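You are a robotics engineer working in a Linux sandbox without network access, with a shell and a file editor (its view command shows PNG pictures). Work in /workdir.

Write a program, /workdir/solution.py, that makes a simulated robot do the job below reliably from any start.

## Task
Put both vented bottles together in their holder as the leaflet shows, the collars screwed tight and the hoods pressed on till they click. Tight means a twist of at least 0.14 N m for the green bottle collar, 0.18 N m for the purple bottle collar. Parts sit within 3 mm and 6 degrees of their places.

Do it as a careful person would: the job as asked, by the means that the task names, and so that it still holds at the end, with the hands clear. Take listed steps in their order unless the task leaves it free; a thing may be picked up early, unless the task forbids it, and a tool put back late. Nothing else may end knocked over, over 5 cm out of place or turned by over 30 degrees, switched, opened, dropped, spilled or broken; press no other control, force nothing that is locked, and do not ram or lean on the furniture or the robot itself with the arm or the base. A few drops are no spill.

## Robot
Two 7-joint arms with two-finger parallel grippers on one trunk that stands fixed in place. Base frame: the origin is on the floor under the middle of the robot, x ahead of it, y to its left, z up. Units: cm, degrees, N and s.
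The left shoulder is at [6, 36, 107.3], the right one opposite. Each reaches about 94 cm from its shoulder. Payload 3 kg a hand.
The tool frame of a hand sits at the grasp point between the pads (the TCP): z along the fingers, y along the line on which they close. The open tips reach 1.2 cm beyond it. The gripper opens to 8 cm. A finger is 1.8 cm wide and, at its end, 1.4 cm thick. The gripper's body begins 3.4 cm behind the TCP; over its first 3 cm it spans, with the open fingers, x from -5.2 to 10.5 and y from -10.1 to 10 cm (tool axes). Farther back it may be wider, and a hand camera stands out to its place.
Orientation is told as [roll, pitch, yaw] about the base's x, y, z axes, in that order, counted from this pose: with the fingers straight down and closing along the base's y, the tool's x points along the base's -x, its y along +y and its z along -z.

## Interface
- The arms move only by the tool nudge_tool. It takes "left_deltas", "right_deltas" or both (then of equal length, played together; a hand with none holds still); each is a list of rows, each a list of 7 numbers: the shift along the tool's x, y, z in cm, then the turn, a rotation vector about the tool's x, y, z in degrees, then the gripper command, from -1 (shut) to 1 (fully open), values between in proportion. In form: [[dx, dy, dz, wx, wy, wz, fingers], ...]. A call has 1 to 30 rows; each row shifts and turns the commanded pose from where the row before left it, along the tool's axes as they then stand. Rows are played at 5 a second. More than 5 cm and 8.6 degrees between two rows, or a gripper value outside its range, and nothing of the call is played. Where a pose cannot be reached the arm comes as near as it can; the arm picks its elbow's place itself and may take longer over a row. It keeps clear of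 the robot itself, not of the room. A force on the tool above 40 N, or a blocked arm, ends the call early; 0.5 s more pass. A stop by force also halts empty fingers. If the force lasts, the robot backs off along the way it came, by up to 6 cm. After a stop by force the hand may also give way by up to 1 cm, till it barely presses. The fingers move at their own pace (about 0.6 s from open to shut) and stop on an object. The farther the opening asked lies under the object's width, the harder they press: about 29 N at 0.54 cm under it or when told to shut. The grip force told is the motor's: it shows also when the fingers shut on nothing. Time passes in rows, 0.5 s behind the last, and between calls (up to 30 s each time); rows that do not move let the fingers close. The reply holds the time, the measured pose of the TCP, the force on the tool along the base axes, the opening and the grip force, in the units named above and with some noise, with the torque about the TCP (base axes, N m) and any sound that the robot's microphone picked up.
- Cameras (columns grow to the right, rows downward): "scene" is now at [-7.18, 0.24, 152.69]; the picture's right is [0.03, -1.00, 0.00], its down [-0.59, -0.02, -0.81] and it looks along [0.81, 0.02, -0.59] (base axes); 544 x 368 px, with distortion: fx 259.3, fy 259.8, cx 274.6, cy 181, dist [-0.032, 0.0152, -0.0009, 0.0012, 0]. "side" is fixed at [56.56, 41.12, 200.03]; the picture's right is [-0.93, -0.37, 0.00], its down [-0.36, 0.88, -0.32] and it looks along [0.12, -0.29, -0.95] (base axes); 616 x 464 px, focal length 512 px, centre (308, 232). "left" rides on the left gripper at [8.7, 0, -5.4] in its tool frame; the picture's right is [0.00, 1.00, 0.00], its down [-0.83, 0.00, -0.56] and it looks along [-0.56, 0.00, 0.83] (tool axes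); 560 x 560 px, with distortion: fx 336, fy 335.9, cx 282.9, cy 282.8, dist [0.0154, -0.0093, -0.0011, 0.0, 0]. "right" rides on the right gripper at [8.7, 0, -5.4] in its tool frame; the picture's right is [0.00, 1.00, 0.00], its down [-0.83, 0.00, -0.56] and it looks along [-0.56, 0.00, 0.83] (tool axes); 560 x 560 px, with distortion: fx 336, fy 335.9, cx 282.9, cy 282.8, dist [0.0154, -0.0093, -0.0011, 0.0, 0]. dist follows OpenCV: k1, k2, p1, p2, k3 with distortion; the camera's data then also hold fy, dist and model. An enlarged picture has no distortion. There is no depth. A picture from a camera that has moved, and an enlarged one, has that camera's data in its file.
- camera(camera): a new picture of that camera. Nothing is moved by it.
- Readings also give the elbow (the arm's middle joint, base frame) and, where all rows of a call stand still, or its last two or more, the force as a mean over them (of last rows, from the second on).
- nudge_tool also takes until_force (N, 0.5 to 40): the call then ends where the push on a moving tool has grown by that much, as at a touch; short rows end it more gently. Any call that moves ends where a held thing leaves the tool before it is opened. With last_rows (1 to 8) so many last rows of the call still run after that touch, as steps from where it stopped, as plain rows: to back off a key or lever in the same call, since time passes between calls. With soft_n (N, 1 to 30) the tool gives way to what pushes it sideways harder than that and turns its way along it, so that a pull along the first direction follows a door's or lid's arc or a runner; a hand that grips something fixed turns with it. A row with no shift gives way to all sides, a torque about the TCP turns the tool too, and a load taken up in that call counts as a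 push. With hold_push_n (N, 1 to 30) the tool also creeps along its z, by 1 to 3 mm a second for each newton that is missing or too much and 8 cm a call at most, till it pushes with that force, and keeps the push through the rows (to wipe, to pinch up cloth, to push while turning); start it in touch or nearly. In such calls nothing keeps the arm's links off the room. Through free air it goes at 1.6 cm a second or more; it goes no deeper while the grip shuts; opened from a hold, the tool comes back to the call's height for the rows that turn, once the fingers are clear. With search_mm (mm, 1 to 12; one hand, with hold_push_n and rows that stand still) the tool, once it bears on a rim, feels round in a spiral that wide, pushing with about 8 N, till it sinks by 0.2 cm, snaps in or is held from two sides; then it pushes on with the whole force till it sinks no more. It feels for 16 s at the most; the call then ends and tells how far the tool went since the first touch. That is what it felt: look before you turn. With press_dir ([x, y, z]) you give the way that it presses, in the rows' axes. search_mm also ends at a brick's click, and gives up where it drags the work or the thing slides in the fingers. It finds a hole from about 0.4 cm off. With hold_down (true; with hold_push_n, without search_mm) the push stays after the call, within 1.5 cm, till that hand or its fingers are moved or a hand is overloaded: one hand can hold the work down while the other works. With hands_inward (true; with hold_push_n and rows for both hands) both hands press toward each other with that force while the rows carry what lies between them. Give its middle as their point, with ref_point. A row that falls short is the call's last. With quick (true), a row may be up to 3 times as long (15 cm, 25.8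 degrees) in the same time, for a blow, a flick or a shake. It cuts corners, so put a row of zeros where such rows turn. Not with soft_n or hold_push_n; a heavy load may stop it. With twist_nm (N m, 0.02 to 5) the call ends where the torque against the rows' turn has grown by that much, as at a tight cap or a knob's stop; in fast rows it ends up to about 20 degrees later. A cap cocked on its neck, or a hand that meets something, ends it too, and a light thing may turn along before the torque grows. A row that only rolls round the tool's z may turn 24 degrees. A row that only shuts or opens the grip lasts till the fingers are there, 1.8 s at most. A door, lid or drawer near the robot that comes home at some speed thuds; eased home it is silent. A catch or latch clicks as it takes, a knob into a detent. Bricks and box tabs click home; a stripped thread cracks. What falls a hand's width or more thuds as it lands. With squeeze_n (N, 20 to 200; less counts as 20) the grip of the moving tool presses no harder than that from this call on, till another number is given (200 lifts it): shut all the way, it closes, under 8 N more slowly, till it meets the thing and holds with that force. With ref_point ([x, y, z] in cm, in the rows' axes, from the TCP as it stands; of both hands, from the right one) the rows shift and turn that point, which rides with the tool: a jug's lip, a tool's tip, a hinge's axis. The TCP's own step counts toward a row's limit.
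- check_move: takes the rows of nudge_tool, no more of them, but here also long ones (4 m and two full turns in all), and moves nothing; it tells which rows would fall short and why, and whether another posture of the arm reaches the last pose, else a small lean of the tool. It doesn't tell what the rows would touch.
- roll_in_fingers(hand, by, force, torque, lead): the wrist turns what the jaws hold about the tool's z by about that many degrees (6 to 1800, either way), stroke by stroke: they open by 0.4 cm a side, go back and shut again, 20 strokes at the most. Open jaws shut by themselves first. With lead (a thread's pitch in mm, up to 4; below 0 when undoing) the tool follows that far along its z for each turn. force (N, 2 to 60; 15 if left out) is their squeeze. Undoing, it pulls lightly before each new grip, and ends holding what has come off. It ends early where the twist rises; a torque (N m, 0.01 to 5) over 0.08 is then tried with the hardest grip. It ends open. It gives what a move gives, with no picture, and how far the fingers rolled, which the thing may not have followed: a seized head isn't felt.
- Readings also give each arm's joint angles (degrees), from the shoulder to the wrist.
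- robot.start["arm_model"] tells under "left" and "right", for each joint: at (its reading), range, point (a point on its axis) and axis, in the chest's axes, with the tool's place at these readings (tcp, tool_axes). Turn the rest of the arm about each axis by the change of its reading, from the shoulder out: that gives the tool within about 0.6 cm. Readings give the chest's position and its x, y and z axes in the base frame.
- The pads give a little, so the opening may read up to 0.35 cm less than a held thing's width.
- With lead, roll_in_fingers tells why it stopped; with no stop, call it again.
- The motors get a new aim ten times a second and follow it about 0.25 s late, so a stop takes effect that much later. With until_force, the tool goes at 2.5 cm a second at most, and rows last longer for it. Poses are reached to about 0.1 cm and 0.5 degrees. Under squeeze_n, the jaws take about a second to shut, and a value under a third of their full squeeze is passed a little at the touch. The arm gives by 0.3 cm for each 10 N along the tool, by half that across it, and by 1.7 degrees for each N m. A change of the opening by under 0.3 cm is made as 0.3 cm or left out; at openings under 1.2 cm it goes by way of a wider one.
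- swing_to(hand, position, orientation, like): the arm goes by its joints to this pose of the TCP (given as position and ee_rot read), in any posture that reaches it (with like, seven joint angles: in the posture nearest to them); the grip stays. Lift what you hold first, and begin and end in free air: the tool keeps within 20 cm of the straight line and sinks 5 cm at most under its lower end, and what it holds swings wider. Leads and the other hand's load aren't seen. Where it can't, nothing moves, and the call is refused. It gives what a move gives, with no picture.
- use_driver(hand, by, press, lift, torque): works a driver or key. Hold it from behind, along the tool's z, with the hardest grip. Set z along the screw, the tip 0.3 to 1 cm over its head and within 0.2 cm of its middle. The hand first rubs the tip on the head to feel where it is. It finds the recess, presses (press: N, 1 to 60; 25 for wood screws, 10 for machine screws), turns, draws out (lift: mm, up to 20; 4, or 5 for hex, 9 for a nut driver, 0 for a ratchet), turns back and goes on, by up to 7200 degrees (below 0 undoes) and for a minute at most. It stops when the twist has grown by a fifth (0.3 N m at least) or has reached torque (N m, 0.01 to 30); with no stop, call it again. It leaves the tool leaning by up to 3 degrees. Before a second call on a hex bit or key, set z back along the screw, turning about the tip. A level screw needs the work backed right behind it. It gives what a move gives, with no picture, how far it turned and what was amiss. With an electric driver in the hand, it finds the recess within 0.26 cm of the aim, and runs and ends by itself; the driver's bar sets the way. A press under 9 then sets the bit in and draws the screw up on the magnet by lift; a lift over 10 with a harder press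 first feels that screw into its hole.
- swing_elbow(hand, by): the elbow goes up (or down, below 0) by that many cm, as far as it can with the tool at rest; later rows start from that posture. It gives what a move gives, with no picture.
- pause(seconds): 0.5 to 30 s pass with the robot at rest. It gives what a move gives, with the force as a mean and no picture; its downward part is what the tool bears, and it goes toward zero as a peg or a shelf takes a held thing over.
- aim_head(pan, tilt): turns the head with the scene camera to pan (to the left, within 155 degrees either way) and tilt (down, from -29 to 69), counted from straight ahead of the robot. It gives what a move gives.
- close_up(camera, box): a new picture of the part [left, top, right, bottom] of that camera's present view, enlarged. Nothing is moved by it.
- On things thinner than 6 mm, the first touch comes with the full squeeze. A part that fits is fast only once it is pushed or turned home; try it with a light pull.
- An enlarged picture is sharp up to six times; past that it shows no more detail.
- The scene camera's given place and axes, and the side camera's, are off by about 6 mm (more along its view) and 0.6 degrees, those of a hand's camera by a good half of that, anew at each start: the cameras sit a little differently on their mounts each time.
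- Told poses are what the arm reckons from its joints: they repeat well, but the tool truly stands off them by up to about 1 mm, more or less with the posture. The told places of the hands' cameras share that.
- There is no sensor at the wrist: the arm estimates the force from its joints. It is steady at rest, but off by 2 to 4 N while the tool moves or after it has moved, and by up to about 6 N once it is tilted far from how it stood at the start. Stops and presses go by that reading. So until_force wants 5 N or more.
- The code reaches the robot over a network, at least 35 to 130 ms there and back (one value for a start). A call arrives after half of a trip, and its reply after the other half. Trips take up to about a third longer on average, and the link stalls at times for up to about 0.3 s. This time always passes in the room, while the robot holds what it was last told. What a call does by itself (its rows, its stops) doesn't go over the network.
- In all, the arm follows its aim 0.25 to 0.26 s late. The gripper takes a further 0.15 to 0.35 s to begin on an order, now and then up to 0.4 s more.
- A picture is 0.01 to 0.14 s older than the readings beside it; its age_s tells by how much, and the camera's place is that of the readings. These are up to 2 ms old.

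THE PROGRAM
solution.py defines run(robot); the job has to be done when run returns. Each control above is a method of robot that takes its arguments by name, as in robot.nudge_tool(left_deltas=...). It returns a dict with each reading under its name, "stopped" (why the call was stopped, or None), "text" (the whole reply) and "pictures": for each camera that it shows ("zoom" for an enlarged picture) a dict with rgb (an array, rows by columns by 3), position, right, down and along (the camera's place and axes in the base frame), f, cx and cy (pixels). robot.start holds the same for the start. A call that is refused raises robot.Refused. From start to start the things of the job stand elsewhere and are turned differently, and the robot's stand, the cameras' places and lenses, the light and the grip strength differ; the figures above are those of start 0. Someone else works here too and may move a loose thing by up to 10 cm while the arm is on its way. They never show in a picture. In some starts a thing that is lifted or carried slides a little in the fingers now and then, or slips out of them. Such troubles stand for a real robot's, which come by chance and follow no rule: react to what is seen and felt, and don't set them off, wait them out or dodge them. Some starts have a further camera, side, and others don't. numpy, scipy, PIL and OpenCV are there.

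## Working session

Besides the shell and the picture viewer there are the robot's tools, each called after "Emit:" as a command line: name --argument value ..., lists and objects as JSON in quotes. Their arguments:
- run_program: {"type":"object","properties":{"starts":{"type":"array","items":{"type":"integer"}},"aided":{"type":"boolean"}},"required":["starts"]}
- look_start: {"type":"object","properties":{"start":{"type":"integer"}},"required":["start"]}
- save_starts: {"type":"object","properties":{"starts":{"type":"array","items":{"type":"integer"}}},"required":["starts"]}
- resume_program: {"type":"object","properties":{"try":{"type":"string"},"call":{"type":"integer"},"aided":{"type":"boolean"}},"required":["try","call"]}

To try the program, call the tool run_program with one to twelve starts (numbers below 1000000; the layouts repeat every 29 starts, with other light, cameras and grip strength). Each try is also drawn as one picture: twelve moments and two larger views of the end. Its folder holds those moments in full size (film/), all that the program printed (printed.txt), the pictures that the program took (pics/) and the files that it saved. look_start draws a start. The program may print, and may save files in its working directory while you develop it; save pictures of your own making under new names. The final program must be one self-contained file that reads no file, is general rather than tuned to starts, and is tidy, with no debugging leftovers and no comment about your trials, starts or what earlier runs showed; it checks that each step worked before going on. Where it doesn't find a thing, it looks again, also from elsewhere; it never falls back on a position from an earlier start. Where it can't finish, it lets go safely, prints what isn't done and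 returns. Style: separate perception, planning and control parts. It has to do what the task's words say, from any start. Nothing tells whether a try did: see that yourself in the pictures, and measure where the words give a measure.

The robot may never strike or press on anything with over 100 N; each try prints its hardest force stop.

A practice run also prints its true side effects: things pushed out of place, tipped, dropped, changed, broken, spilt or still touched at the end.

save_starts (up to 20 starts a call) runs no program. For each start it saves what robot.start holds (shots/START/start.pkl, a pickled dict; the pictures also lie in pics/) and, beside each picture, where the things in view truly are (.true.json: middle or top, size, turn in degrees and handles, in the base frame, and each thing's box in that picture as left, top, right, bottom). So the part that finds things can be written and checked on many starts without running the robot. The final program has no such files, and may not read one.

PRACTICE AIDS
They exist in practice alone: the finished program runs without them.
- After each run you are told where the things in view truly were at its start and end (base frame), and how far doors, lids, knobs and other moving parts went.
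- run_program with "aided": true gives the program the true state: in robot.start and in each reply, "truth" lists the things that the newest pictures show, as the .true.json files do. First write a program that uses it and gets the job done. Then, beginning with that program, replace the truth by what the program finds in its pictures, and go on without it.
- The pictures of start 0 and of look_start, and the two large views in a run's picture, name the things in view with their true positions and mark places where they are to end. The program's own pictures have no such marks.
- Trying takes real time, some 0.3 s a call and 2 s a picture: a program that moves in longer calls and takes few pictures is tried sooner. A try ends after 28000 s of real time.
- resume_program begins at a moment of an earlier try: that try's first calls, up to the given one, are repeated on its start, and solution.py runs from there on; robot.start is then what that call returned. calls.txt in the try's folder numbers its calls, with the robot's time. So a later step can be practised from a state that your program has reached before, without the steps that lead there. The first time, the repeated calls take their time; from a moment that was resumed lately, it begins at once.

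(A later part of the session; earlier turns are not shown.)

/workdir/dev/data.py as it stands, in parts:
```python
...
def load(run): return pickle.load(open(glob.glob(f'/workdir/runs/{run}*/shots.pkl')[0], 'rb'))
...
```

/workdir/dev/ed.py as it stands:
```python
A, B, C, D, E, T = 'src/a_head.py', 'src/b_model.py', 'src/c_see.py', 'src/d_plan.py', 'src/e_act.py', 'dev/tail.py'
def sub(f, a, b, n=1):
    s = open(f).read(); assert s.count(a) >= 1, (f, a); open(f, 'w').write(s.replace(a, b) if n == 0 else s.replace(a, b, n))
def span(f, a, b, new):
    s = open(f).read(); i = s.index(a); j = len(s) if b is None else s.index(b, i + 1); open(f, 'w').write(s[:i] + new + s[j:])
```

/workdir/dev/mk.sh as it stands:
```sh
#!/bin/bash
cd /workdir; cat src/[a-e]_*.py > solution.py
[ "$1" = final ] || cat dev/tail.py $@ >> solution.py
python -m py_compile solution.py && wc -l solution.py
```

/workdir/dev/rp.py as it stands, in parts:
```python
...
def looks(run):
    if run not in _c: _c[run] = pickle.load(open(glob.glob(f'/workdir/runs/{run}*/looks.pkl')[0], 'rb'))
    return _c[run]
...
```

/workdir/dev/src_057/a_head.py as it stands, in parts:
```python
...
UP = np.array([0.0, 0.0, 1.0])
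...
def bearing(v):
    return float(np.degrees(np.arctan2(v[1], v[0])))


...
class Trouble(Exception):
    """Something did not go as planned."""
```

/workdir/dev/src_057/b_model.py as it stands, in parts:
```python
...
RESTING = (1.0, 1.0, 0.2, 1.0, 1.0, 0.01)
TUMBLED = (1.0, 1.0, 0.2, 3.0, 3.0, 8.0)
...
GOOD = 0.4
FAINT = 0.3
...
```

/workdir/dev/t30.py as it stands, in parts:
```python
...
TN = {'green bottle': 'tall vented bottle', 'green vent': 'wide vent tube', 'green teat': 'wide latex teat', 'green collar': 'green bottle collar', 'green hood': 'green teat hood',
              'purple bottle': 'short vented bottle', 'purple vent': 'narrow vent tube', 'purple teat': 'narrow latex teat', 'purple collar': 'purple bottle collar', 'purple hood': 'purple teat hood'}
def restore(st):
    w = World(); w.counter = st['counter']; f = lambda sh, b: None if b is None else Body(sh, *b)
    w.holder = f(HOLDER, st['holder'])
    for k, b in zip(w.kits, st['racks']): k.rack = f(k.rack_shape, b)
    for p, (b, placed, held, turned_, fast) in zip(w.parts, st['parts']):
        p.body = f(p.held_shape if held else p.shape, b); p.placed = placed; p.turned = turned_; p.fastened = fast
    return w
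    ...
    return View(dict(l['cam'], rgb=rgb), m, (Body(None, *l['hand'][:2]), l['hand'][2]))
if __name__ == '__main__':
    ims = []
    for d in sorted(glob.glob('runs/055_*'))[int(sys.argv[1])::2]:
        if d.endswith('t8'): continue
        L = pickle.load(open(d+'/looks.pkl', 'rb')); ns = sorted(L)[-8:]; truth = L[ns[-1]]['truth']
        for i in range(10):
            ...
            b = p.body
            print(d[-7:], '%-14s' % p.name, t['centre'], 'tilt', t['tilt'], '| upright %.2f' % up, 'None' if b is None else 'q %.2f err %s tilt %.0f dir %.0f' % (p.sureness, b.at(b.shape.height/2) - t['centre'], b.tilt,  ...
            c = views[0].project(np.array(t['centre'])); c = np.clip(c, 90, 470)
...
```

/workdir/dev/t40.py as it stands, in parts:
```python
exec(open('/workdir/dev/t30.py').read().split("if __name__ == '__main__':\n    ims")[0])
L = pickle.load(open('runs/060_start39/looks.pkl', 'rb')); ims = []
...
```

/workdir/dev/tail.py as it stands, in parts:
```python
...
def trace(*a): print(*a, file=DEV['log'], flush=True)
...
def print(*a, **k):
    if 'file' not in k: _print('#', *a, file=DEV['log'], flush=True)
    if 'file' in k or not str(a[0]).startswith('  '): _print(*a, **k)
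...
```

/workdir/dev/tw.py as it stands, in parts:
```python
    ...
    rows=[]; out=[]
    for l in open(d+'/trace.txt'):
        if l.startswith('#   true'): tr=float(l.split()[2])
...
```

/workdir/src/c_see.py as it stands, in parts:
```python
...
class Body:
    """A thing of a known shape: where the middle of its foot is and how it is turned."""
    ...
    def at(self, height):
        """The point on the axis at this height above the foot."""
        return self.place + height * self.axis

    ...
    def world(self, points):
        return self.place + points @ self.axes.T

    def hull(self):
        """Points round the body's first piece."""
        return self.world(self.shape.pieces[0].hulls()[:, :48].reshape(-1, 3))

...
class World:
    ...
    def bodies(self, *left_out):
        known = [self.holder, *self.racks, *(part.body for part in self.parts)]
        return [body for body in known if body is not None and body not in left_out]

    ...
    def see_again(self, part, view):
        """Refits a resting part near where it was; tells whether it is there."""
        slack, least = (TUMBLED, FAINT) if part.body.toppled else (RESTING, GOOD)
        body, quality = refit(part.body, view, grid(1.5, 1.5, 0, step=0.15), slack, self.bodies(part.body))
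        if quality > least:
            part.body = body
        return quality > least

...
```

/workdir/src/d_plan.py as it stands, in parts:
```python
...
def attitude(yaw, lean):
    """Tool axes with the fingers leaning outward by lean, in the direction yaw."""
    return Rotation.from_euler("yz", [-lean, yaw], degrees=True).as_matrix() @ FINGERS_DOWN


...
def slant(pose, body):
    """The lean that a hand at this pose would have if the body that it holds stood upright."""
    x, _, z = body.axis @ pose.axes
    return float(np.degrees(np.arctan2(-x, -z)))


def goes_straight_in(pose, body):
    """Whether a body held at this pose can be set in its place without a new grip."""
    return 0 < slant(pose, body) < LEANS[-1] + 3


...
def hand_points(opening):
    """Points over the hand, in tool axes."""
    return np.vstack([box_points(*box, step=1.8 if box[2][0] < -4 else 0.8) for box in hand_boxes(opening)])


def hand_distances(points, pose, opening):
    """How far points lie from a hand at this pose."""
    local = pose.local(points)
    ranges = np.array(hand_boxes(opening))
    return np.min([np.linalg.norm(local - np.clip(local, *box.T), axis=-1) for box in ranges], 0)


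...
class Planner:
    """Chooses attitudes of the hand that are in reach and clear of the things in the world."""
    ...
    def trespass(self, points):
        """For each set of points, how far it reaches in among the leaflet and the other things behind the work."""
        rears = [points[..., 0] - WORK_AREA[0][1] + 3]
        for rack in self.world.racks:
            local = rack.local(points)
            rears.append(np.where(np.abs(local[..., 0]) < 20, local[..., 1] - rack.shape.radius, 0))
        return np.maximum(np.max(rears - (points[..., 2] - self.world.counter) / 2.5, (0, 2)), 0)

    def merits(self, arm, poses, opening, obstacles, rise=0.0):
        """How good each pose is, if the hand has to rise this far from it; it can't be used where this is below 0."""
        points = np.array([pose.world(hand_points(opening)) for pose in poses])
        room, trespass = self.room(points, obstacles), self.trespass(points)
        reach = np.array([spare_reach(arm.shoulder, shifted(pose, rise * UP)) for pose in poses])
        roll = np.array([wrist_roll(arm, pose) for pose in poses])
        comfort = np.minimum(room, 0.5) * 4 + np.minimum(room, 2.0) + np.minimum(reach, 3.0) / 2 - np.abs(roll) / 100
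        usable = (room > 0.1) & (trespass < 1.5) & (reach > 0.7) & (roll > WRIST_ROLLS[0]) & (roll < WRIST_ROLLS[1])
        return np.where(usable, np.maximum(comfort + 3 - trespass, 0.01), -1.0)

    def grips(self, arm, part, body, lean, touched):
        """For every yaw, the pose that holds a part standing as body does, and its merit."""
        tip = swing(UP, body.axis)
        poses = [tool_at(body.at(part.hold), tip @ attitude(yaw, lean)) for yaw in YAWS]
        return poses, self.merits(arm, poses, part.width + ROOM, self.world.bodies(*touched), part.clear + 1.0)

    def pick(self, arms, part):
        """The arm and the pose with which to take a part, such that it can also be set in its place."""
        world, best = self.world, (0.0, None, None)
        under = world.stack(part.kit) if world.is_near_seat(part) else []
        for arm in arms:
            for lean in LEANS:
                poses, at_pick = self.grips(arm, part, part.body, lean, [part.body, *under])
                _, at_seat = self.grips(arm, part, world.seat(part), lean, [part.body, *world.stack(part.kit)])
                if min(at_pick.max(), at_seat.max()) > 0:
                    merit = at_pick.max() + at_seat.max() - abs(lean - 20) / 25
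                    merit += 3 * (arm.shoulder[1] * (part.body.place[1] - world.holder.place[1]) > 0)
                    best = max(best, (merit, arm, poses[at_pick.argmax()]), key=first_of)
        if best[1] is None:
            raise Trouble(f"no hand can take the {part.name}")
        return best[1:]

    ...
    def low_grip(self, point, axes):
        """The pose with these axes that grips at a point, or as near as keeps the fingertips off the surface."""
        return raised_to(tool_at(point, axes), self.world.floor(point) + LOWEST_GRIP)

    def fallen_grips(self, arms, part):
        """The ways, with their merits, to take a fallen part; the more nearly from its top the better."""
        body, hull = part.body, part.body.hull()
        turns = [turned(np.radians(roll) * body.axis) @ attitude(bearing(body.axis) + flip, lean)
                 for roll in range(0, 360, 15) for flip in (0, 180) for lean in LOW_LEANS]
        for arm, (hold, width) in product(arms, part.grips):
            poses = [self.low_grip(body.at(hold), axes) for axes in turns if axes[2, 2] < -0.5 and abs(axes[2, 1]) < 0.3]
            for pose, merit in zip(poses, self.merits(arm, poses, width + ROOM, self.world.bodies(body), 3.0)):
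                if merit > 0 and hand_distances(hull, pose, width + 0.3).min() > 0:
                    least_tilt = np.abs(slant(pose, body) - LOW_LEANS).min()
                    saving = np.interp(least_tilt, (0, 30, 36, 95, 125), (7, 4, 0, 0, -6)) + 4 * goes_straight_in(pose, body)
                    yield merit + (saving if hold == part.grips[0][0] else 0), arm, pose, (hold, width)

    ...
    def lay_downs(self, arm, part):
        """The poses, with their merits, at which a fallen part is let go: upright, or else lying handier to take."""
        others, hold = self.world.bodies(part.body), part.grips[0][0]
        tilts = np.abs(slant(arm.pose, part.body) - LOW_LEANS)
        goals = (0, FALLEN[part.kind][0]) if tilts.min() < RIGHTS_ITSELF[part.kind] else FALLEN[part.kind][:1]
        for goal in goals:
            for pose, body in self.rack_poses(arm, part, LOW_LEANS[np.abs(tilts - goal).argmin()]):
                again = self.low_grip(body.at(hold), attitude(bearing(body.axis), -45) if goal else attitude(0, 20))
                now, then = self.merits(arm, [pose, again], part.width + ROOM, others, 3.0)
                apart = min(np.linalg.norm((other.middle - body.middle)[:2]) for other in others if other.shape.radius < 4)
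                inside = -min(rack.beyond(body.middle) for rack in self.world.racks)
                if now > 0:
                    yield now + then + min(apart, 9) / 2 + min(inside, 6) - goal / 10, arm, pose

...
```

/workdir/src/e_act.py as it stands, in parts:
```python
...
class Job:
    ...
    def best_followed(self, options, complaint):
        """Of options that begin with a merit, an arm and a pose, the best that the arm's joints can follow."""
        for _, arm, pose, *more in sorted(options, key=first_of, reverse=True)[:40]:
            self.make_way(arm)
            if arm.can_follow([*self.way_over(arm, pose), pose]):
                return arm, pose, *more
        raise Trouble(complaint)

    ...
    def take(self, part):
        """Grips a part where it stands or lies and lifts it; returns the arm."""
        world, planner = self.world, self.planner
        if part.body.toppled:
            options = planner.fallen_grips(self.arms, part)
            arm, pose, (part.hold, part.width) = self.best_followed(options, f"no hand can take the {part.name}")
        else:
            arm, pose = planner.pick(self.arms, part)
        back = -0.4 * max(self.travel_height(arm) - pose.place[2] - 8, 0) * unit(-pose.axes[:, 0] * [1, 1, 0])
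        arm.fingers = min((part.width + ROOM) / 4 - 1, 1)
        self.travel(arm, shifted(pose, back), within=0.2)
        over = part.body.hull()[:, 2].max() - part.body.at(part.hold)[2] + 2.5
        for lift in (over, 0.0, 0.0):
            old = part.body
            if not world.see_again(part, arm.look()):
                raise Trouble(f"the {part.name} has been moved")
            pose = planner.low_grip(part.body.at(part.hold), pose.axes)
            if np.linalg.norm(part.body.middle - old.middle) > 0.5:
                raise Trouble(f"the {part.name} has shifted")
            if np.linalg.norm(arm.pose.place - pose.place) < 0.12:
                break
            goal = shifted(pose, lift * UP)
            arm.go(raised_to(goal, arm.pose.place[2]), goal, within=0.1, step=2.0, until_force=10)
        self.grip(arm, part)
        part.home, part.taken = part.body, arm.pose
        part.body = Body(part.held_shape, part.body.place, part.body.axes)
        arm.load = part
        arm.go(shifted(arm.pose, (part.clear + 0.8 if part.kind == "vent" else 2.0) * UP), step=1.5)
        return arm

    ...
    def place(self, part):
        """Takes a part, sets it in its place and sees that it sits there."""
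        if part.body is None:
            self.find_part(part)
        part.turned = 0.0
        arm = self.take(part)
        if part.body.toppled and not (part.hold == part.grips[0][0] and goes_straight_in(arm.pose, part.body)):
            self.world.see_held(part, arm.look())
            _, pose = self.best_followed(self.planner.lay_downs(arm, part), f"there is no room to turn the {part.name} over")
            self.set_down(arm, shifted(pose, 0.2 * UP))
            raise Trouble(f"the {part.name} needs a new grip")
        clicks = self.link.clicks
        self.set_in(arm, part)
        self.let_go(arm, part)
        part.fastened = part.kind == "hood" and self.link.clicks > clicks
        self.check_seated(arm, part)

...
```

Emit:
run_program --starts '[1,4,7,12]' --aided true

```text
start 1: the program ran to its end; ended at 377 s after 201 calls; force stops 0; side effects: none; picture: runs/062_start1/film.png
truly, at the start (base frame, cm): twin bottle holder middle [76.9, 2.7, 92.8], turned -85.0 degrees; tall vented bottle middle [74.9, 33.2, 98.1], turned -90.0 degrees; wide vent tube middle [75.3, 41.2, 98.1], turned -180.0 degrees; wide latex teat middle [67.4, 25.2, 93.4], turned -180.0 degrees; short vented bottle middle [77.0, -22.8, 96.6], turned -79.0 degrees; narrow vent tube middle [79.1, -30.5, 96.6], turned -169.0 degrees; narrow latex teat middle [68.1, -16.4, 93.4], turned -169.0 degrees; green bottle collar middle [74.9, 24.7, 92.5], turned -180.0 degrees; green teat hood middle [66.9, 33.2, 93.6], turned -180.0 degrees; purple bottle collar middle [75.4, -14.4, 92.5], turned -169.0 degrees; purple teat hood middle [69.2, -24.4, 93.6], turned -169.0 degrees; short bottle rack middle [73.0, -23.1, 94.7], turned -79.0 degrees; tall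 bottle rack middle [70.9, 32.7, 96.2], turned -90.0 degrees
truly, at the end (base frame, cm): twin bottle holder middle [76.9, 2.7, 92.8], turned -85.0 degrees; tall vented bottle middle [76.5, 7.8, 98.5], turned -120.0 degrees; wide vent tube middle [76.4, 7.9, 101.0], turned 155.0 degrees; wide latex teat middle [77.1, 17.9, 93.0], turned -173.0 degrees; short vented bottle middle [77.4, -2.6, 97.0], turned -62.0 degrees; narrow vent tube middle [77.4, -2.5, 99.5], turned -138.0 degrees; narrow latex teat middle [75.7, -8.1, 93.5], turned -110.0 degrees; green bottle collar middle [74.9, 24.7, 92.5], turned -180.0 degrees; green teat hood middle [66.9, 33.2, 93.6], turned -180.0 degrees; purple bottle collar middle [75.4, -14.4, 92.5], turned -169.0 degrees; purple teat hood middle [69.2, -24.4, 93.6], turned -169.0 degrees; tall bottle rack middle [70.9, 32.7, 96.2], turned -90.0 degrees; short bottle rack middle [73.0, -23.1, 94.7], turned -79.0 degrees
Trouble: DROPPED purple teat
found 125 purple teat [75.7, -8.1, 93.5] q 0.60 err [-0.15 -0.12  0.03] tilt 19.8/20 dir -99
Trouble: no hand can take the purple teat
found 148 purple teat [75.7, -8.1, 93.5] q 0.72 err [ 0.06  0.04 -0.06] tilt 17.8/20 dir -104
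GAVE UP purple teat
Trouble: the green teat has been moved
found 164 green teat [70.9, 29.1, 93.4] q 0.83 err [0.06 0.06 0.02] tilt 0.0/0 dir 94
Trouble: DROPPED green teat
found 186 green teat [77.1, 17.9, 93.0] q 0.70 err [0.04 0.09 0.03] tilt 0.0/0 dir 77
Trouble: no hand can take the green teat
found 195 green teat [77.1, 17.9, 93.0] q 0.69 err [0.07 0.08 0.03] tilt 0.0/0 dir 150
GAVE UP green teat
calls 201 pics 68 real 438 cpu 102

start 4: the program ran to its end; ended at 402 s after 209 calls; force stops 0; side effects: none; picture: runs/062_start4/film.png
truly, at the start (base frame, cm): twin bottle holder middle [78.1, 4.7, 92.8], turned -87.0 degrees; tall vented bottle middle [75.7, 29.3, 98.1], turned -89.0 degrees; wide vent tube middle [76.1, 37.3, 98.1], turned -179.0 degrees; wide latex teat middle [68.4, 21.2, 93.4], turned -179.0 degrees; short vented bottle middle [78.1, -21.5, 96.6], turned -87.0 degrees; narrow vent tube middle [79.0, -29.5, 96.6], turned -177.0 degrees; narrow latex teat middle [70.1, -14.0, 93.4], turned -177.0 degrees; green bottle collar middle [75.9, 20.8, 92.5], turned -179.0 degrees; green teat hood middle [67.7, 29.1, 93.6], turned -179.0 degrees; purple bottle collar middle [77.6, -13.1, 92.5], turned -177.0 degrees; purple teat hood middle [70.1, -22.0, 93.6], turned -177.0 degrees; tall bottle rack middle [71.8, 28.7, 96.2], turned -89.0 degrees; short bottle rack middle [74.0, -21.3, 94.7], turned -87.0 degrees; bottle leaflet middle [91.5, 38.5, 104.3], turned -90.0 degrees
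truly, at the end (base frame, cm): twin bottle holder middle [78.1, 4.7, 92.8], turned -87.0 degrees; tall vented bottle middle [77.7, 9.9, 98.5], turned -121.0 degrees; wide vent tube middle [77.8, 9.8, 101.0], turned 160.0 degrees; wide latex teat middle [75.0, 16.9, 93.4], turned -69.0 degrees; short vented bottle middle [78.4, -0.5, 97.0], turned -71.0 degrees; narrow vent tube middle [78.4, -0.4, 99.5], turned -156.0 degrees; narrow latex teat middle [93.5, -2.8, 92.1], turned -177.0 degrees; green bottle collar middle [76.2, 21.0, 92.5], turned -179.0 degrees; green teat hood middle [67.7, 29.1, 93.6], turned -179.0 degrees; purple bottle collar middle [77.6, -13.0, 92.5], turned -177.0 degrees; purple teat hood middle [70.1, -22.0, 93.6], turned -177.0 degrees; tall bottle rack middle [71.8, 28.7, 96.2], turned -89.0 degrees; short bottle rack middle [74.0, -21.3, 94.7], turned -87.0 degrees
Trouble: DROPPED purple teat
found 143 purple teat [93.5, -2.8, 92.1] q 0.54 err [-25.06  23.97   1.37] tilt 0.0/108 dir 146
Trouble: no hand can take the purple teat
found 171 purple teat [93.5, -2.8, 92.1] q 0.55 err [-25.02  23.85   1.37] tilt 0.0/108 dir 178
GAVE UP purple teat
Trouble: DROPPED green teat
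found 194 green teat [75.0, 16.9, 93.4] q 0.76 err [0.03 0.09 0.07] tilt 105.3/105 dir -23
Trouble: no hand can take the green teat
found 203 green teat [75.0, 16.9, 93.4] q 0.77 err [ 0.11 -0.07 -0.06] tilt 105.0/105 dir -23
GAVE UP green teat
calls 209 pics 72 real 466 cpu 126

start 7: the program ran to its end; ended at 703 s after 356 calls; force stops 0; side effects: none; picture: runs/062_start7/film.png
truly, at the start (base frame, cm): twin bottle holder middle [76.6, 4.2, 92.8], turned -103.0 degrees; tall vented bottle middle [74.7, 30.8, 98.1], turned -90.0 degrees; wide vent tube middle [75.2, 38.8, 98.1], turned -180.0 degrees; wide latex teat middle [67.3, 22.8, 93.4], turned -180.0 degrees; short vented bottle middle [79.6, -21.9, 96.6], turned -83.0 degrees; narrow vent tube middle [81.0, -29.7, 96.6], turned -173.0 degrees; narrow latex teat middle [71.3, -14.8, 93.4], turned -173.0 degrees; green bottle collar middle [74.8, 22.3, 92.5], turned -180.0 degrees; green teat hood middle [66.7, 30.8, 93.6], turned -180.0 degrees; purple bottle collar middle [78.7, -13.4, 92.5], turned -173.0 degrees; purple teat hood middle [71.7, -22.8, 93.6], turned -173.0 degrees; short bottle rack middle [75.6, -21.8, 94.7], turned -83.0 degrees; tall bottle rack middle [70.7, 30.3, 96.2], turned -90.0 degrees
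truly, at the end (base frame, cm): twin bottle holder middle [76.6, 4.2, 92.8], turned -103.0 degrees; tall vented bottle middle [77.7, 9.1, 98.5], turned -121.0 degrees; wide vent tube middle [77.8, 9.2, 101.0], turned 160.0 degrees; wide latex teat middle [77.8, 9.2, 107.5], turned -80.0 degrees; short vented bottle middle [75.4, -1.0, 97.0], turned -72.0 degrees; narrow vent tube middle [75.4, -1.0, 99.5], turned -154.0 degrees; narrow latex teat middle [75.5, -1.1, 104.5], turned -70.0 degrees; green bottle collar middle [74.8, 22.3, 92.5], turned -180.0 degrees; green teat hood middle [66.8, 30.7, 93.6], turned -180.0 degrees; purple bottle collar middle [78.9, -13.3, 92.5], turned -165.0 degrees; purple teat hood middle [71.5, -22.5, 93.6], turned -173.0 degrees; tall bottle rack middle [70.8, 30.2, 96.2], turned -90.0 degrees; short bottle rack middle [75.4, -21.5, 94.7], turned -83.0 degrees
truly, parts that move: bench cupboard left door turns from 0 (shut) to 100 (open) degrees: 0 at the start, 0 to 0 on the way, 0 at the end
Trouble: DROPPED purple teat
found 126 purple teat [75.4, -15.6, 92.4] q 0.80 err [ 0.06 -0.06  0.12] tilt 108.4/107 dir -35
  take r roll 52 lean -0 (1) (0.15, 3.4)
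  lay r roll -104 lean -15 (1)
Trouble: the purple teat needs a new grip
found 151 purple teat [71.7, -15.8, 92.4] q 0.77 err [ 0.01 -0.08  0.16] tilt 106.9/107 dir 119
  take l roll -22 lean 35 (2) (1.65, 2.3)
  lay l roll -182 lean -50 (1)
Trouble: the purple teat needs a new grip
found 197 purple teat [65.2, 37.8, 93.4] q 0.83 err [-0.01 -0.    0.11] tilt 0.0/0 dir 103
Trouble: DROPPED green teat
found 241 green teat [72.4, 13.5, 92.3] q 0.64 err [0.06 0.12 0.06] tilt 115.1/116 dir -86
  take l roll -69 lean 10 (1) (0.15, 4.4)
  lay l roll -42 lean 25 (1)
Trouble: the green teat needs a new grip
found 266 green teat [70.7, 37.0, 92.7] q 0.83 err [ 0.01 -0.01  0.01] tilt 114.8/116 dir -32
  take l roll -34 lean 35 (1) (0.15, 4.4)
  lay l roll -148 lean 35 (1)
Trouble: the green teat needs a new grip
found 291 green teat [66.7, 22.2, 92.6] q 0.74 err [0.02 0.06 0.08] tilt 114.8/115 dir -160
  take r roll 24 lean 35 (2) (1.65, 3.3000000000000003)
  lay r roll -142 lean -50 (1)
Trouble: the green teat needs a new grip
found 329 green teat [71.3, -14.0, 93.4] q 0.70 err [ 0.11 -0.03  0.1 ] tilt 0.0/0 dir 169
calls 356 pics 113 real 857 cpu 160

start 12: the program ran to its end; ended at 603 s after 292 calls; force stops 0; side effects: none; picture: runs/062_start12/film.png
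truly, at the start (base frame, cm): twin bottle holder middle [76.1, 2.2, 92.8], turned -87.0 degrees; tall vented bottle middle [76.5, 29.0, 98.1], turned -90.0 degrees; wide vent tube middle [77.0, 37.0, 98.1], turned 180.0 degrees; wide latex teat middle [69.0, 21.0, 93.4], turned 180.0 degrees; short vented bottle middle [78.2, -25.0, 96.6], turned -104.0 degrees; narrow vent tube middle [76.7, -32.9, 96.6], turned 166.0 degrees; narrow latex teat middle [72.9, -15.4, 93.4], turned 166.0 degrees; green bottle collar middle [76.5, 20.5, 92.5], turned 180.0 degrees; green teat hood middle [68.5, 29.0, 93.6], turned 180.0 degrees; purple bottle collar middle [80.3, -16.8, 92.5], turned 166.0 degrees; purple teat hood middle [70.4, -23.1, 93.6], turned 166.0 degrees; short bottle rack middle [74.4, -23.6, 94.7], turned -104.0 degrees; tall bottle rack middle [72.5, 28.5, 96.2], turned -90.0 degrees; coffee bean dish middle [94.0, -18.0, 93.3], turned -90.0 degrees; dark coffee pod middle [91.0, -34.0, 92.3], turned -90.0 degrees; bottle leaflet middle [91.5, 38.5, 104.3], turned -90.0 degrees
truly, at the end (base frame, cm): twin bottle holder middle [76.1, 2.2, 92.8], turned -87.0 degrees; tall vented bottle middle [75.8, 7.3, 98.5], turned -121.0 degrees; wide vent tube middle [75.7, 7.2, 101.0], turned 160.0 degrees; wide latex teat middle [74.9, 14.0, 92.2], turned -42.0 degrees; short vented bottle middle [76.3, -3.1, 97.0], turned -89.0 degrees; narrow vent tube middle [76.3, -3.0, 99.5], turned -169.0 degrees; narrow latex teat middle [75.2, -9.0, 93.4], turned 130.0 degrees; green bottle collar middle [76.6, 20.5, 92.5], turned -180.0 degrees; green teat hood middle [68.5, 29.0, 93.6], turned 180.0 degrees; purple bottle collar middle [80.3, -16.8, 92.5], turned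 166.0 degrees; purple teat hood middle [70.4, -23.1, 93.6], turned 166.0 degrees; tall bottle rack middle [72.5, 28.5, 96.2], turned -90.0 degrees; short bottle rack middle [74.4, -23.6, 94.7], turned -104.0 degrees
Trouble: the green bottle has shifted
found 62 green bottle [76.5, 29.0, 98.1] q 0.73 err [ 0.03  0.06 -0.05] tilt 0.0/0 dir -134
Trouble: DROPPED purple teat
found 150 purple teat [75.2, -9.0, 93.4] q 0.61 err [ 0.02 -0.13  0.01] tilt 17.0/17 dir -96
Trouble: the purple teat has been moved
found 180 purple teat [75.2, -9.0, 93.4] q 0.59 err [ 0.01 -0.07 -0.06] tilt 17.2/17 dir -96
Trouble: the purple teat has been moved
found 194 purple teat [75.2, -9.0, 93.4] q 0.61 err [ 0.   -0.13 -0.01] tilt 17.1/17 dir -97
Trouble: the purple teat has been moved
found 207 purple teat [75.2, -9.0, 93.4] q 0.61 err [-0.1  -0.17  0.12] tilt 17.1/17 dir -96
Trouble: the purple teat has been moved
found 221 purple teat [75.2, -9.0, 93.4] q 0.60 err [ 0.09 -0.04 -0.17] tilt 17.0/17 dir -96
Trouble: the purple teat has been moved
GAVE UP purple teat
Trouble: DROPPED green teat
found 267 green teat [74.9, 14.0, 92.2] q 0.57 err [ 0.26 -0.03 -0.15] tilt 115.3/115 dir 24
Trouble: no hand can take the green teat
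found 286 green teat [74.9, 14.0, 92.2] q 0.63 err [ 0.18  0.08 -0.21] tilt 115.5/115 dir 24
GAVE UP green teat
calls 292 pics 107 real 686 cpu 201
```

```bash
cd /workdir; cat > dev/t41.py <<'E'
exec(open('/workdir/dev/t30.py').read().split("if __name__ == '__main__':\n    ims")[0])
import re
cases = []
for d in sorted(glob.glob('runs/05[67]_*') + glob.glob('runs/062_*')):
    L = pickle.load(open(d+'/looks.pkl', 'rb')); lines = open(d+'/trace.txt').read().split('\n'); seen = set()
    for i, l in enumerate(lines):
        m = re.match(r'# Trouble: (?:no hand can take the (.*)|the (.*) has been moved)', l)
        if not m: continue
        name = m.group(1) or m.group(2)
        if name in seen: continue
        n = max(int(x.split()[0]) for x in lines[:i] if x[:1].isdigit()); later = [k for k in L if k > n]
        if not later: continue
        st = L[later[0]]['state']; w = restore(st); k = [p.name for p in w.parts].index(name); t = L[later[0]]['truth'][TN[name]]
        if w.parts[k].body is None or np.linalg.norm(w.parts[k].body.middle - t['centre']) > 5 or (m.group(2) and t['tilt'] < 5): continue
        seen.add(name); cases.append((d, st, k))
pickle.dump(cases, open('dev/cramped.pkl', 'wb'))
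for d, st, k in cases:
    w = restore(st); p = w.parts[k]; P = Planner(w); b = p.body; hull = b.hull(); t0 = time.time()
    o = list(P.fallen_grips(arms, p)); best = []
    mid = b.at(b.shape.height/2)
    for arm in arms:
        for yaw in range(0, 360, 10):
            poses = [P.low_grip(mid, attitude(yaw, lean)) for lean in range(-50, 36, 10)]
            width = 2*np.abs((hull - mid) @ poses[0].axes[:, 1]).max()
            if width > 7: continue
            for pose, m in zip(poses, P.merits(arm, poses, width + 0.8, w.bodies(b), 3.0)):
                if m > 0 and hand_distances(hull, pose, width + 0.3).min() > 0: best.append((round(m, 1), arm.side, yaw, round(slant(pose, Body(None, UP))), round(width, 1)))
    print(d[5:], p.name, mid.round(1), 'tilt %.0f dir %.0f' % (b.tilt, bearing(b.axis)), 'fallen', len(o), 'any', len(best), max(best, default=''), flush=True)
E
python dev/t41.py
```

```text
056_start1 purple vent [ 72.2 -11.   92.5] tilt 87 dir 51 fallen 0 any 0 
056_start1 green vent [76.6 12.2 92.2] tilt 79 dir 2 fallen 0 any 0 
056_start1 green teat [76.5 19.  92.6] tilt 102 dir 62 fallen 0 any 0 
056_start5 green vent [82.3 15.5 92.9] tilt 86 dir -35 fallen 0 any 0 
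056_start5 green hood [75.4 32.5 93.9] tilt 84 dir -127 fallen 7 any 25 (np.float64(6.8), 'L', 30, 30, np.float64(6.7))
056_start9 purple bottle [ 89.9 -10.8  93.3] tilt 91 dir 65 fallen 0 any 0 
057_start1 purple vent [ 72.5 -13.1  92.7] tilt 84 dir -99 fallen 0 any 0 
057_start1 green teat [83.7 10.4 92. ] tilt 114 dir 53 fallen 0 any 0 
057_start11 green vent [68.4 35.7 92.8] tilt 80 dir 161 fallen 54 any 0 
057_start11 purple teat [81.8 -5.4 92. ] tilt 107 dir 122 fallen 0 any 0 
057_start11 green teat [71.8 17.3 93. ] tilt 128 dir 163 fallen 0 any 12 (np.float64(5.5), 'L', 50, -10, np.float64(6.0))
057_start2 green teat [66.  22.5 92.7] tilt 116 dir 3 fallen 0 any 0 
062_start1 purple teat [75.6 -8.2 93.5] tilt 20 dir -99 fallen 0 any 11 (np.float64(6.2), 'R', 40, 30, np.float64(4.2))
062_start1 green teat [77.1 18.  93. ] tilt 0 dir 77 fallen 0 any 0 
062_start12 purple teat [75.1 -8.9 93.5] tilt 17 dir -97 fallen 33 any 26 (np.float64(6.6), 'R', 90, 30, np.float64(3.5))
062_start12 green teat [75.2 14.  92.1] tilt 115 dir 24 fallen 0 any 0 
062_start4 green teat [75.  17.  93.5] tilt 105 dir -23 fallen 0 any 0 
```

```bash
cd /workdir; grep -m1 -B12 "purple teat has been moved" runs/062_start12/trace.txt | cut -c1-170;  grep -m1 -B12 "bottle has shifted" runs/062_start12/trace.txt | cut -c1-170
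```

```text
     find_standing purple collar 0.87 err [ 0.01 -0.14 -0.03] tilt 0.0/0 q 0.00 0.1s
     find_standing purple hood 0.92 err [ 0.04 -0.09  0.03] tilt 0.0/0 q 0.16 0.1s
     find_standing green teat 0.38 err [  9.14 -26.08  -0.38] tilt 0.0/0 q 0.17 0.2s
     find_standing green collar 0.00  q 0.00 0.0s
     find_standing green hood 0.00  q 0.00 0.0s
# found 150 purple teat [75.2, -9.0, 93.4] q 0.61 err [ 0.02 -0.13  0.01] tilt 17.0/17 dir -96
151 r 10  [75.23, -12.47, 109.37] [ -2. -32.  91.] F [0.1, -0.5, 1.0] Tz -0.04 w 3.49 0.1 j -11 31 31 81 16 61 -82 
152 camera {'camera': 'right'}
     see_again purple teat True err [-0.07  0.07  0.06] tilt 17.1/17 q 0.63 0.0s
153 r 8 {'until_force': 10} [75.09, -9.0, 98.17] [ -2. -32.  91.] F [0.2, -0.6, 1.8] Tz -0.03 w 3.49 0.1 j -8 38 30 87 15 48 -84 
154 camera {'camera': 'right'}
     see_again purple teat False err [-0.07  0.07  0.06] tilt 17.1/17 q 0.38 0.1s
# Trouble: the purple teat has been moved
     lower short -0.00 q 0.69 0.0s
39 r 1  [76.21, -3.06, 101.83] [ -1. -20.  25.] F [0.5, -0.4, 0.3] Tz 0.1 w 4.54 0.0 j 2 37 29 83 -25 44 13 
40 r 2  [76.16, -3.13, 104.53] [ -1. -20.  25.] F [-1.7, -1.4, -0.6] Tz -0.15 w 4.54 0.1 j 2 35 30 81 -24 47 12 
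41 r 1  [76.16, -3.0, 104.85] [ -1. -20.  25.] F [-0.2, -1.2, -0.6] Tz -0.04 w 4.54 0.1 j 2 35 30 81 -24 48 12 
42 camera {'camera': 'right'}
     see_holder True err [ 0.03 -0.04  0.01] tilt 0.0/0 q 0.70 0.1s
     sits purple bottle True [ 0.   -0.04 -0.02] tilt 0.2 q 0.80 0.0s
     see_seated purple bottle True err [0.06 0.05 0.02] tilt 0.2/0 yaw -89 bottle -89 z 91.8 q 0.80 0.1s
43 r 13  [47.96, -38.04, 117.69] [  0. -15.  -0.] F [0.8, 0.4, 0.2] Tz -0.07 w 4.54 0.1 j -20 -35 14 140 12 59 -12 
44 l 9  [76.31, 28.27, 107.83] [  0. -20.  -5.] F [-1.1, 1.4, -0.4] Tz -0.15 w 5.5 0.1 j -22 20 32 99 -16 43 11 
45 camera {'camera': 'left'}
     see_again green bottle True err [0.14 0.02 0.01] tilt 0.1/0 q 0.80 0.1s
# Trouble: the green bottle has shifted
```

```bash
cd /workdir; python - <<'E'
exec(open('dev/ed.py').read())
sub(C, "slack, least = (TUMBLED, FAINT) if part.body.toppled else (RESTING, GOOD)", "slack, least = (RESTING, GOOD) if part.body.tilt < 8 else (TUMBLED, FAINT)")
sub(D, "(trespass < 1.5)", "(trespass < 2.0)")
sub(D, """        if best[1] is None:
            raise Trouble(f"no hand can take the {part.name}")
        return best[1:]""", """        return best[1:]""")
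sub(D, '"""The arm and the pose with which to take a part, such that it can also be set in its place."""', '"""The arm and the pose, if there are any, with which to take a standing part and set it in its place."""')
sub(D, '''def fallen_grips(self, arms, part):
        """The ways, with their merits, to take a fallen part; the more nearly from its top the better."""''', '''def odd_grips(self, arms, part):
        """The ways, with their merits, to take a fallen or hemmed-in part; the more nearly from its top the better."""''')
sub(D, "at which a fallen part is let go", "at which an oddly held part is let go")
span(E, "        if part.body.toppled:\n            options", "        back = -0.4", '''        arm, pose = (None, None) if part.body.toppled else planner.pick(self.arms, part)
        if arm is None:
            options = planner.odd_grips(self.arms, part)
            arm, pose, (part.hold, part.width) = self.best_followed(options, f"no hand can take the {part.name}")
''')
sub(E, "        if part.body.toppled and not (part.hold == part.grips[0][0] and goes_straight_in(arm.pose, part.body)):", "        if part.hold != part.grips[0][0] or not goes_straight_in(arm.pose, part.body):")
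E
cat > dev/t42.py <<'E'
exec(open('/workdir/dev/t30.py').read().split("if __name__ == '__main__':\n    ims")[0])
for d in sorted(glob.glob('runs/057_*') + glob.glob('runs/062_*')):
    L = pickle.load(open(d+'/looks.pkl', 'rb')); B = []
    for n, l in L.items():
        w = restore(l['state']); P = Planner(w)
        t = P.trespass(Body(None, *l['hand'][:2]).world(hand_points(l['hand'][2]))[None])[0]
        if t > 1: B.append((n, l['side'][0], round(t, 1)))
    print(d, B)
E
python dev/t42.py; dev/mk.sh
```

```text
runs/057_start1 [(122, 'l', np.float64(1.8)), (154, 'l', np.float64(5.2))]
runs/057_start11 []
runs/057_start2 [(112, 'r', np.float64(1.6)), (194, 'r', np.float64(1.5)), (278, 'r', np.float64(1.6)), (365, 'r', np.float64(1.5)), (451, 'r', np.float64(1.5))]
runs/062_start1 []
runs/062_start12 []
runs/062_start4 []
runs/062_start7 []
2117 solution.py
```

```bash
cd /workdir; dev/mk.sh final; awk 'length > 120 {print NR": "length}' solution.py | wc -l; awk 'length > 120 {print FILENAME":"FNR": "$0}' src/*.py; python - <<'E'
import ast,re,collections
s=open('/workdir/solution.py').read(); t=ast.parse(s)
names=collections.Counter(re.findall(r'[A-Za-z_][A-Za-z_0-9]*', s))
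for n in ast.walk(t):
    if isinstance(n,(ast.FunctionDef,ast.ClassDef)) and names[n.name]<2: print('unused def',n.name)
    if isinstance(n,ast.Name) and isinstance(n.ctx,ast.Store) and names[n.id]<2: print('unused name',n.id,n.lineno)
    if isinstance(n,ast.Attribute) and isinstance(n.ctx,ast.Store) and names[n.attr]<2: print('unused attr',n.attr)
    if isinstance(n,ast.alias) and names[n.name.split('.')[-1] if not n.asname else n.asname]<2: print('unused import',n.name)
    if isinstance(n,ast.FunctionDef):
        used={m.id for m in ast.walk(n) if isinstance(m,ast.Name) and isinstance(m.ctx,ast.Load)}
        for a in n.args.args:
            if a.arg not in used and a.arg!='self': print('unused arg',n.name,a.arg)
        for m in ast.walk(n):
            if isinstance(m,ast.Name) and isinstance(m.ctx,ast.Store) and m.id not in used and m.id!='_': print('unused local',n.name,m.id)
E
```

```text
2030 solution.py
20
src/b_model.py:104:             found.append((ring, along, np.where(contour, 2, angle_between(before, after) > 42), np.full(len(a), i + 0.0)))
src/c_see.py:250:             paint = ndimage.shift(paint, (0, 3), order=0, mode="nearest") - ndimage.shift(paint, (0, -3), order=0, mode="nearest")
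src/c_see.py:524:         """Looks for a part that has been dropped, and notes it if that fits clearly better than what was found before."""
src/c_see.py:550:             clearest = sorted(views, key=lambda view: -view.shows(view.project(spot + grid(8, 8, 0, step=4))).mean())[:2]
src/c_see.py:595:         rivals = [expected.swung(turned(np.radians(a) * across), grip.place) for a in (-32, -24, -16, -8, 8, 16, 24, 32)]
src/c_see.py:605:         holder, quality = refit(self.holder, view, grid(1.2, 1.2, 0, step=0.2), FLAT, self.bodies(self.holder), rivals=rivals)
src/d_plan.py:90:              *Rotation.from_matrix(first.axes.T @ last.axes).as_rotvec(degrees=True)] for first, last in pairwise(poses)]
src/d_plan.py:222:         poses = [self.bring(arm.pose, part, goal, turned(np.radians(yaw - facing) * goal.axis) @ upright) for yaw in YAWS]
src/d_plan.py:245:             poses = [self.low_grip(body.at(hold), axes) for axes in turns if axes[2, 2] < -0.5 and abs(axes[2, 1]) < 0.3]
src/d_plan.py:249:                     saving = np.interp(least_tilt, (0, 30, 36, 95, 125), (7, 4, 0, 0, -6)) + 4 * goes_straight_in(pose, body)
src/d_plan.py:253:         """The poses with this lean at which a held part just touches a free place on the arm's rack, and its body there."""
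src/d_plan.py:265:         """The poses, with their merits, at which an oddly held part is let go: upright, or else lying handier to take."""
src/d_plan.py:273:                 apart = min(np.linalg.norm((other.middle - body.middle)[:2]) for other in others if other.shape.radius < 4)
src/d_plan.py:282:         return poses, self.merits(arm, poses, collar.width + ROOM, self.world.bodies(*self.world.stack(kit)), max(2.2 - lift, 0))
src/d_plan.py:341:         """The best way to tighten a collar; its bottle is raised in the cup only if the hands have no room otherwise."""
src/d_plan.py:364:         places = [holder] + [place for place in nearer if all(distances(place.world(rim), body).min() > 0.6 for body in others)]
src/e_act.py:339:         """Lowers a held part to the pose that seats it; tells whether it got there, if only by sliding in the fingers."""
src/e_act.py:359:             _, pose = self.best_followed(self.planner.lay_downs(arm, part), f"there is no room to turn the {part.name} over")
src/e_act.py:442:         """Lowers a raised bottle into its cup till the tool is at this height, feeling for the cup if it lands on the rim."""
src/e_act.py:492:         """Turns a gripped collar on in small steps; returns after how many degrees the twist rose to tight, if it did."""
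unused arg hides eye
```

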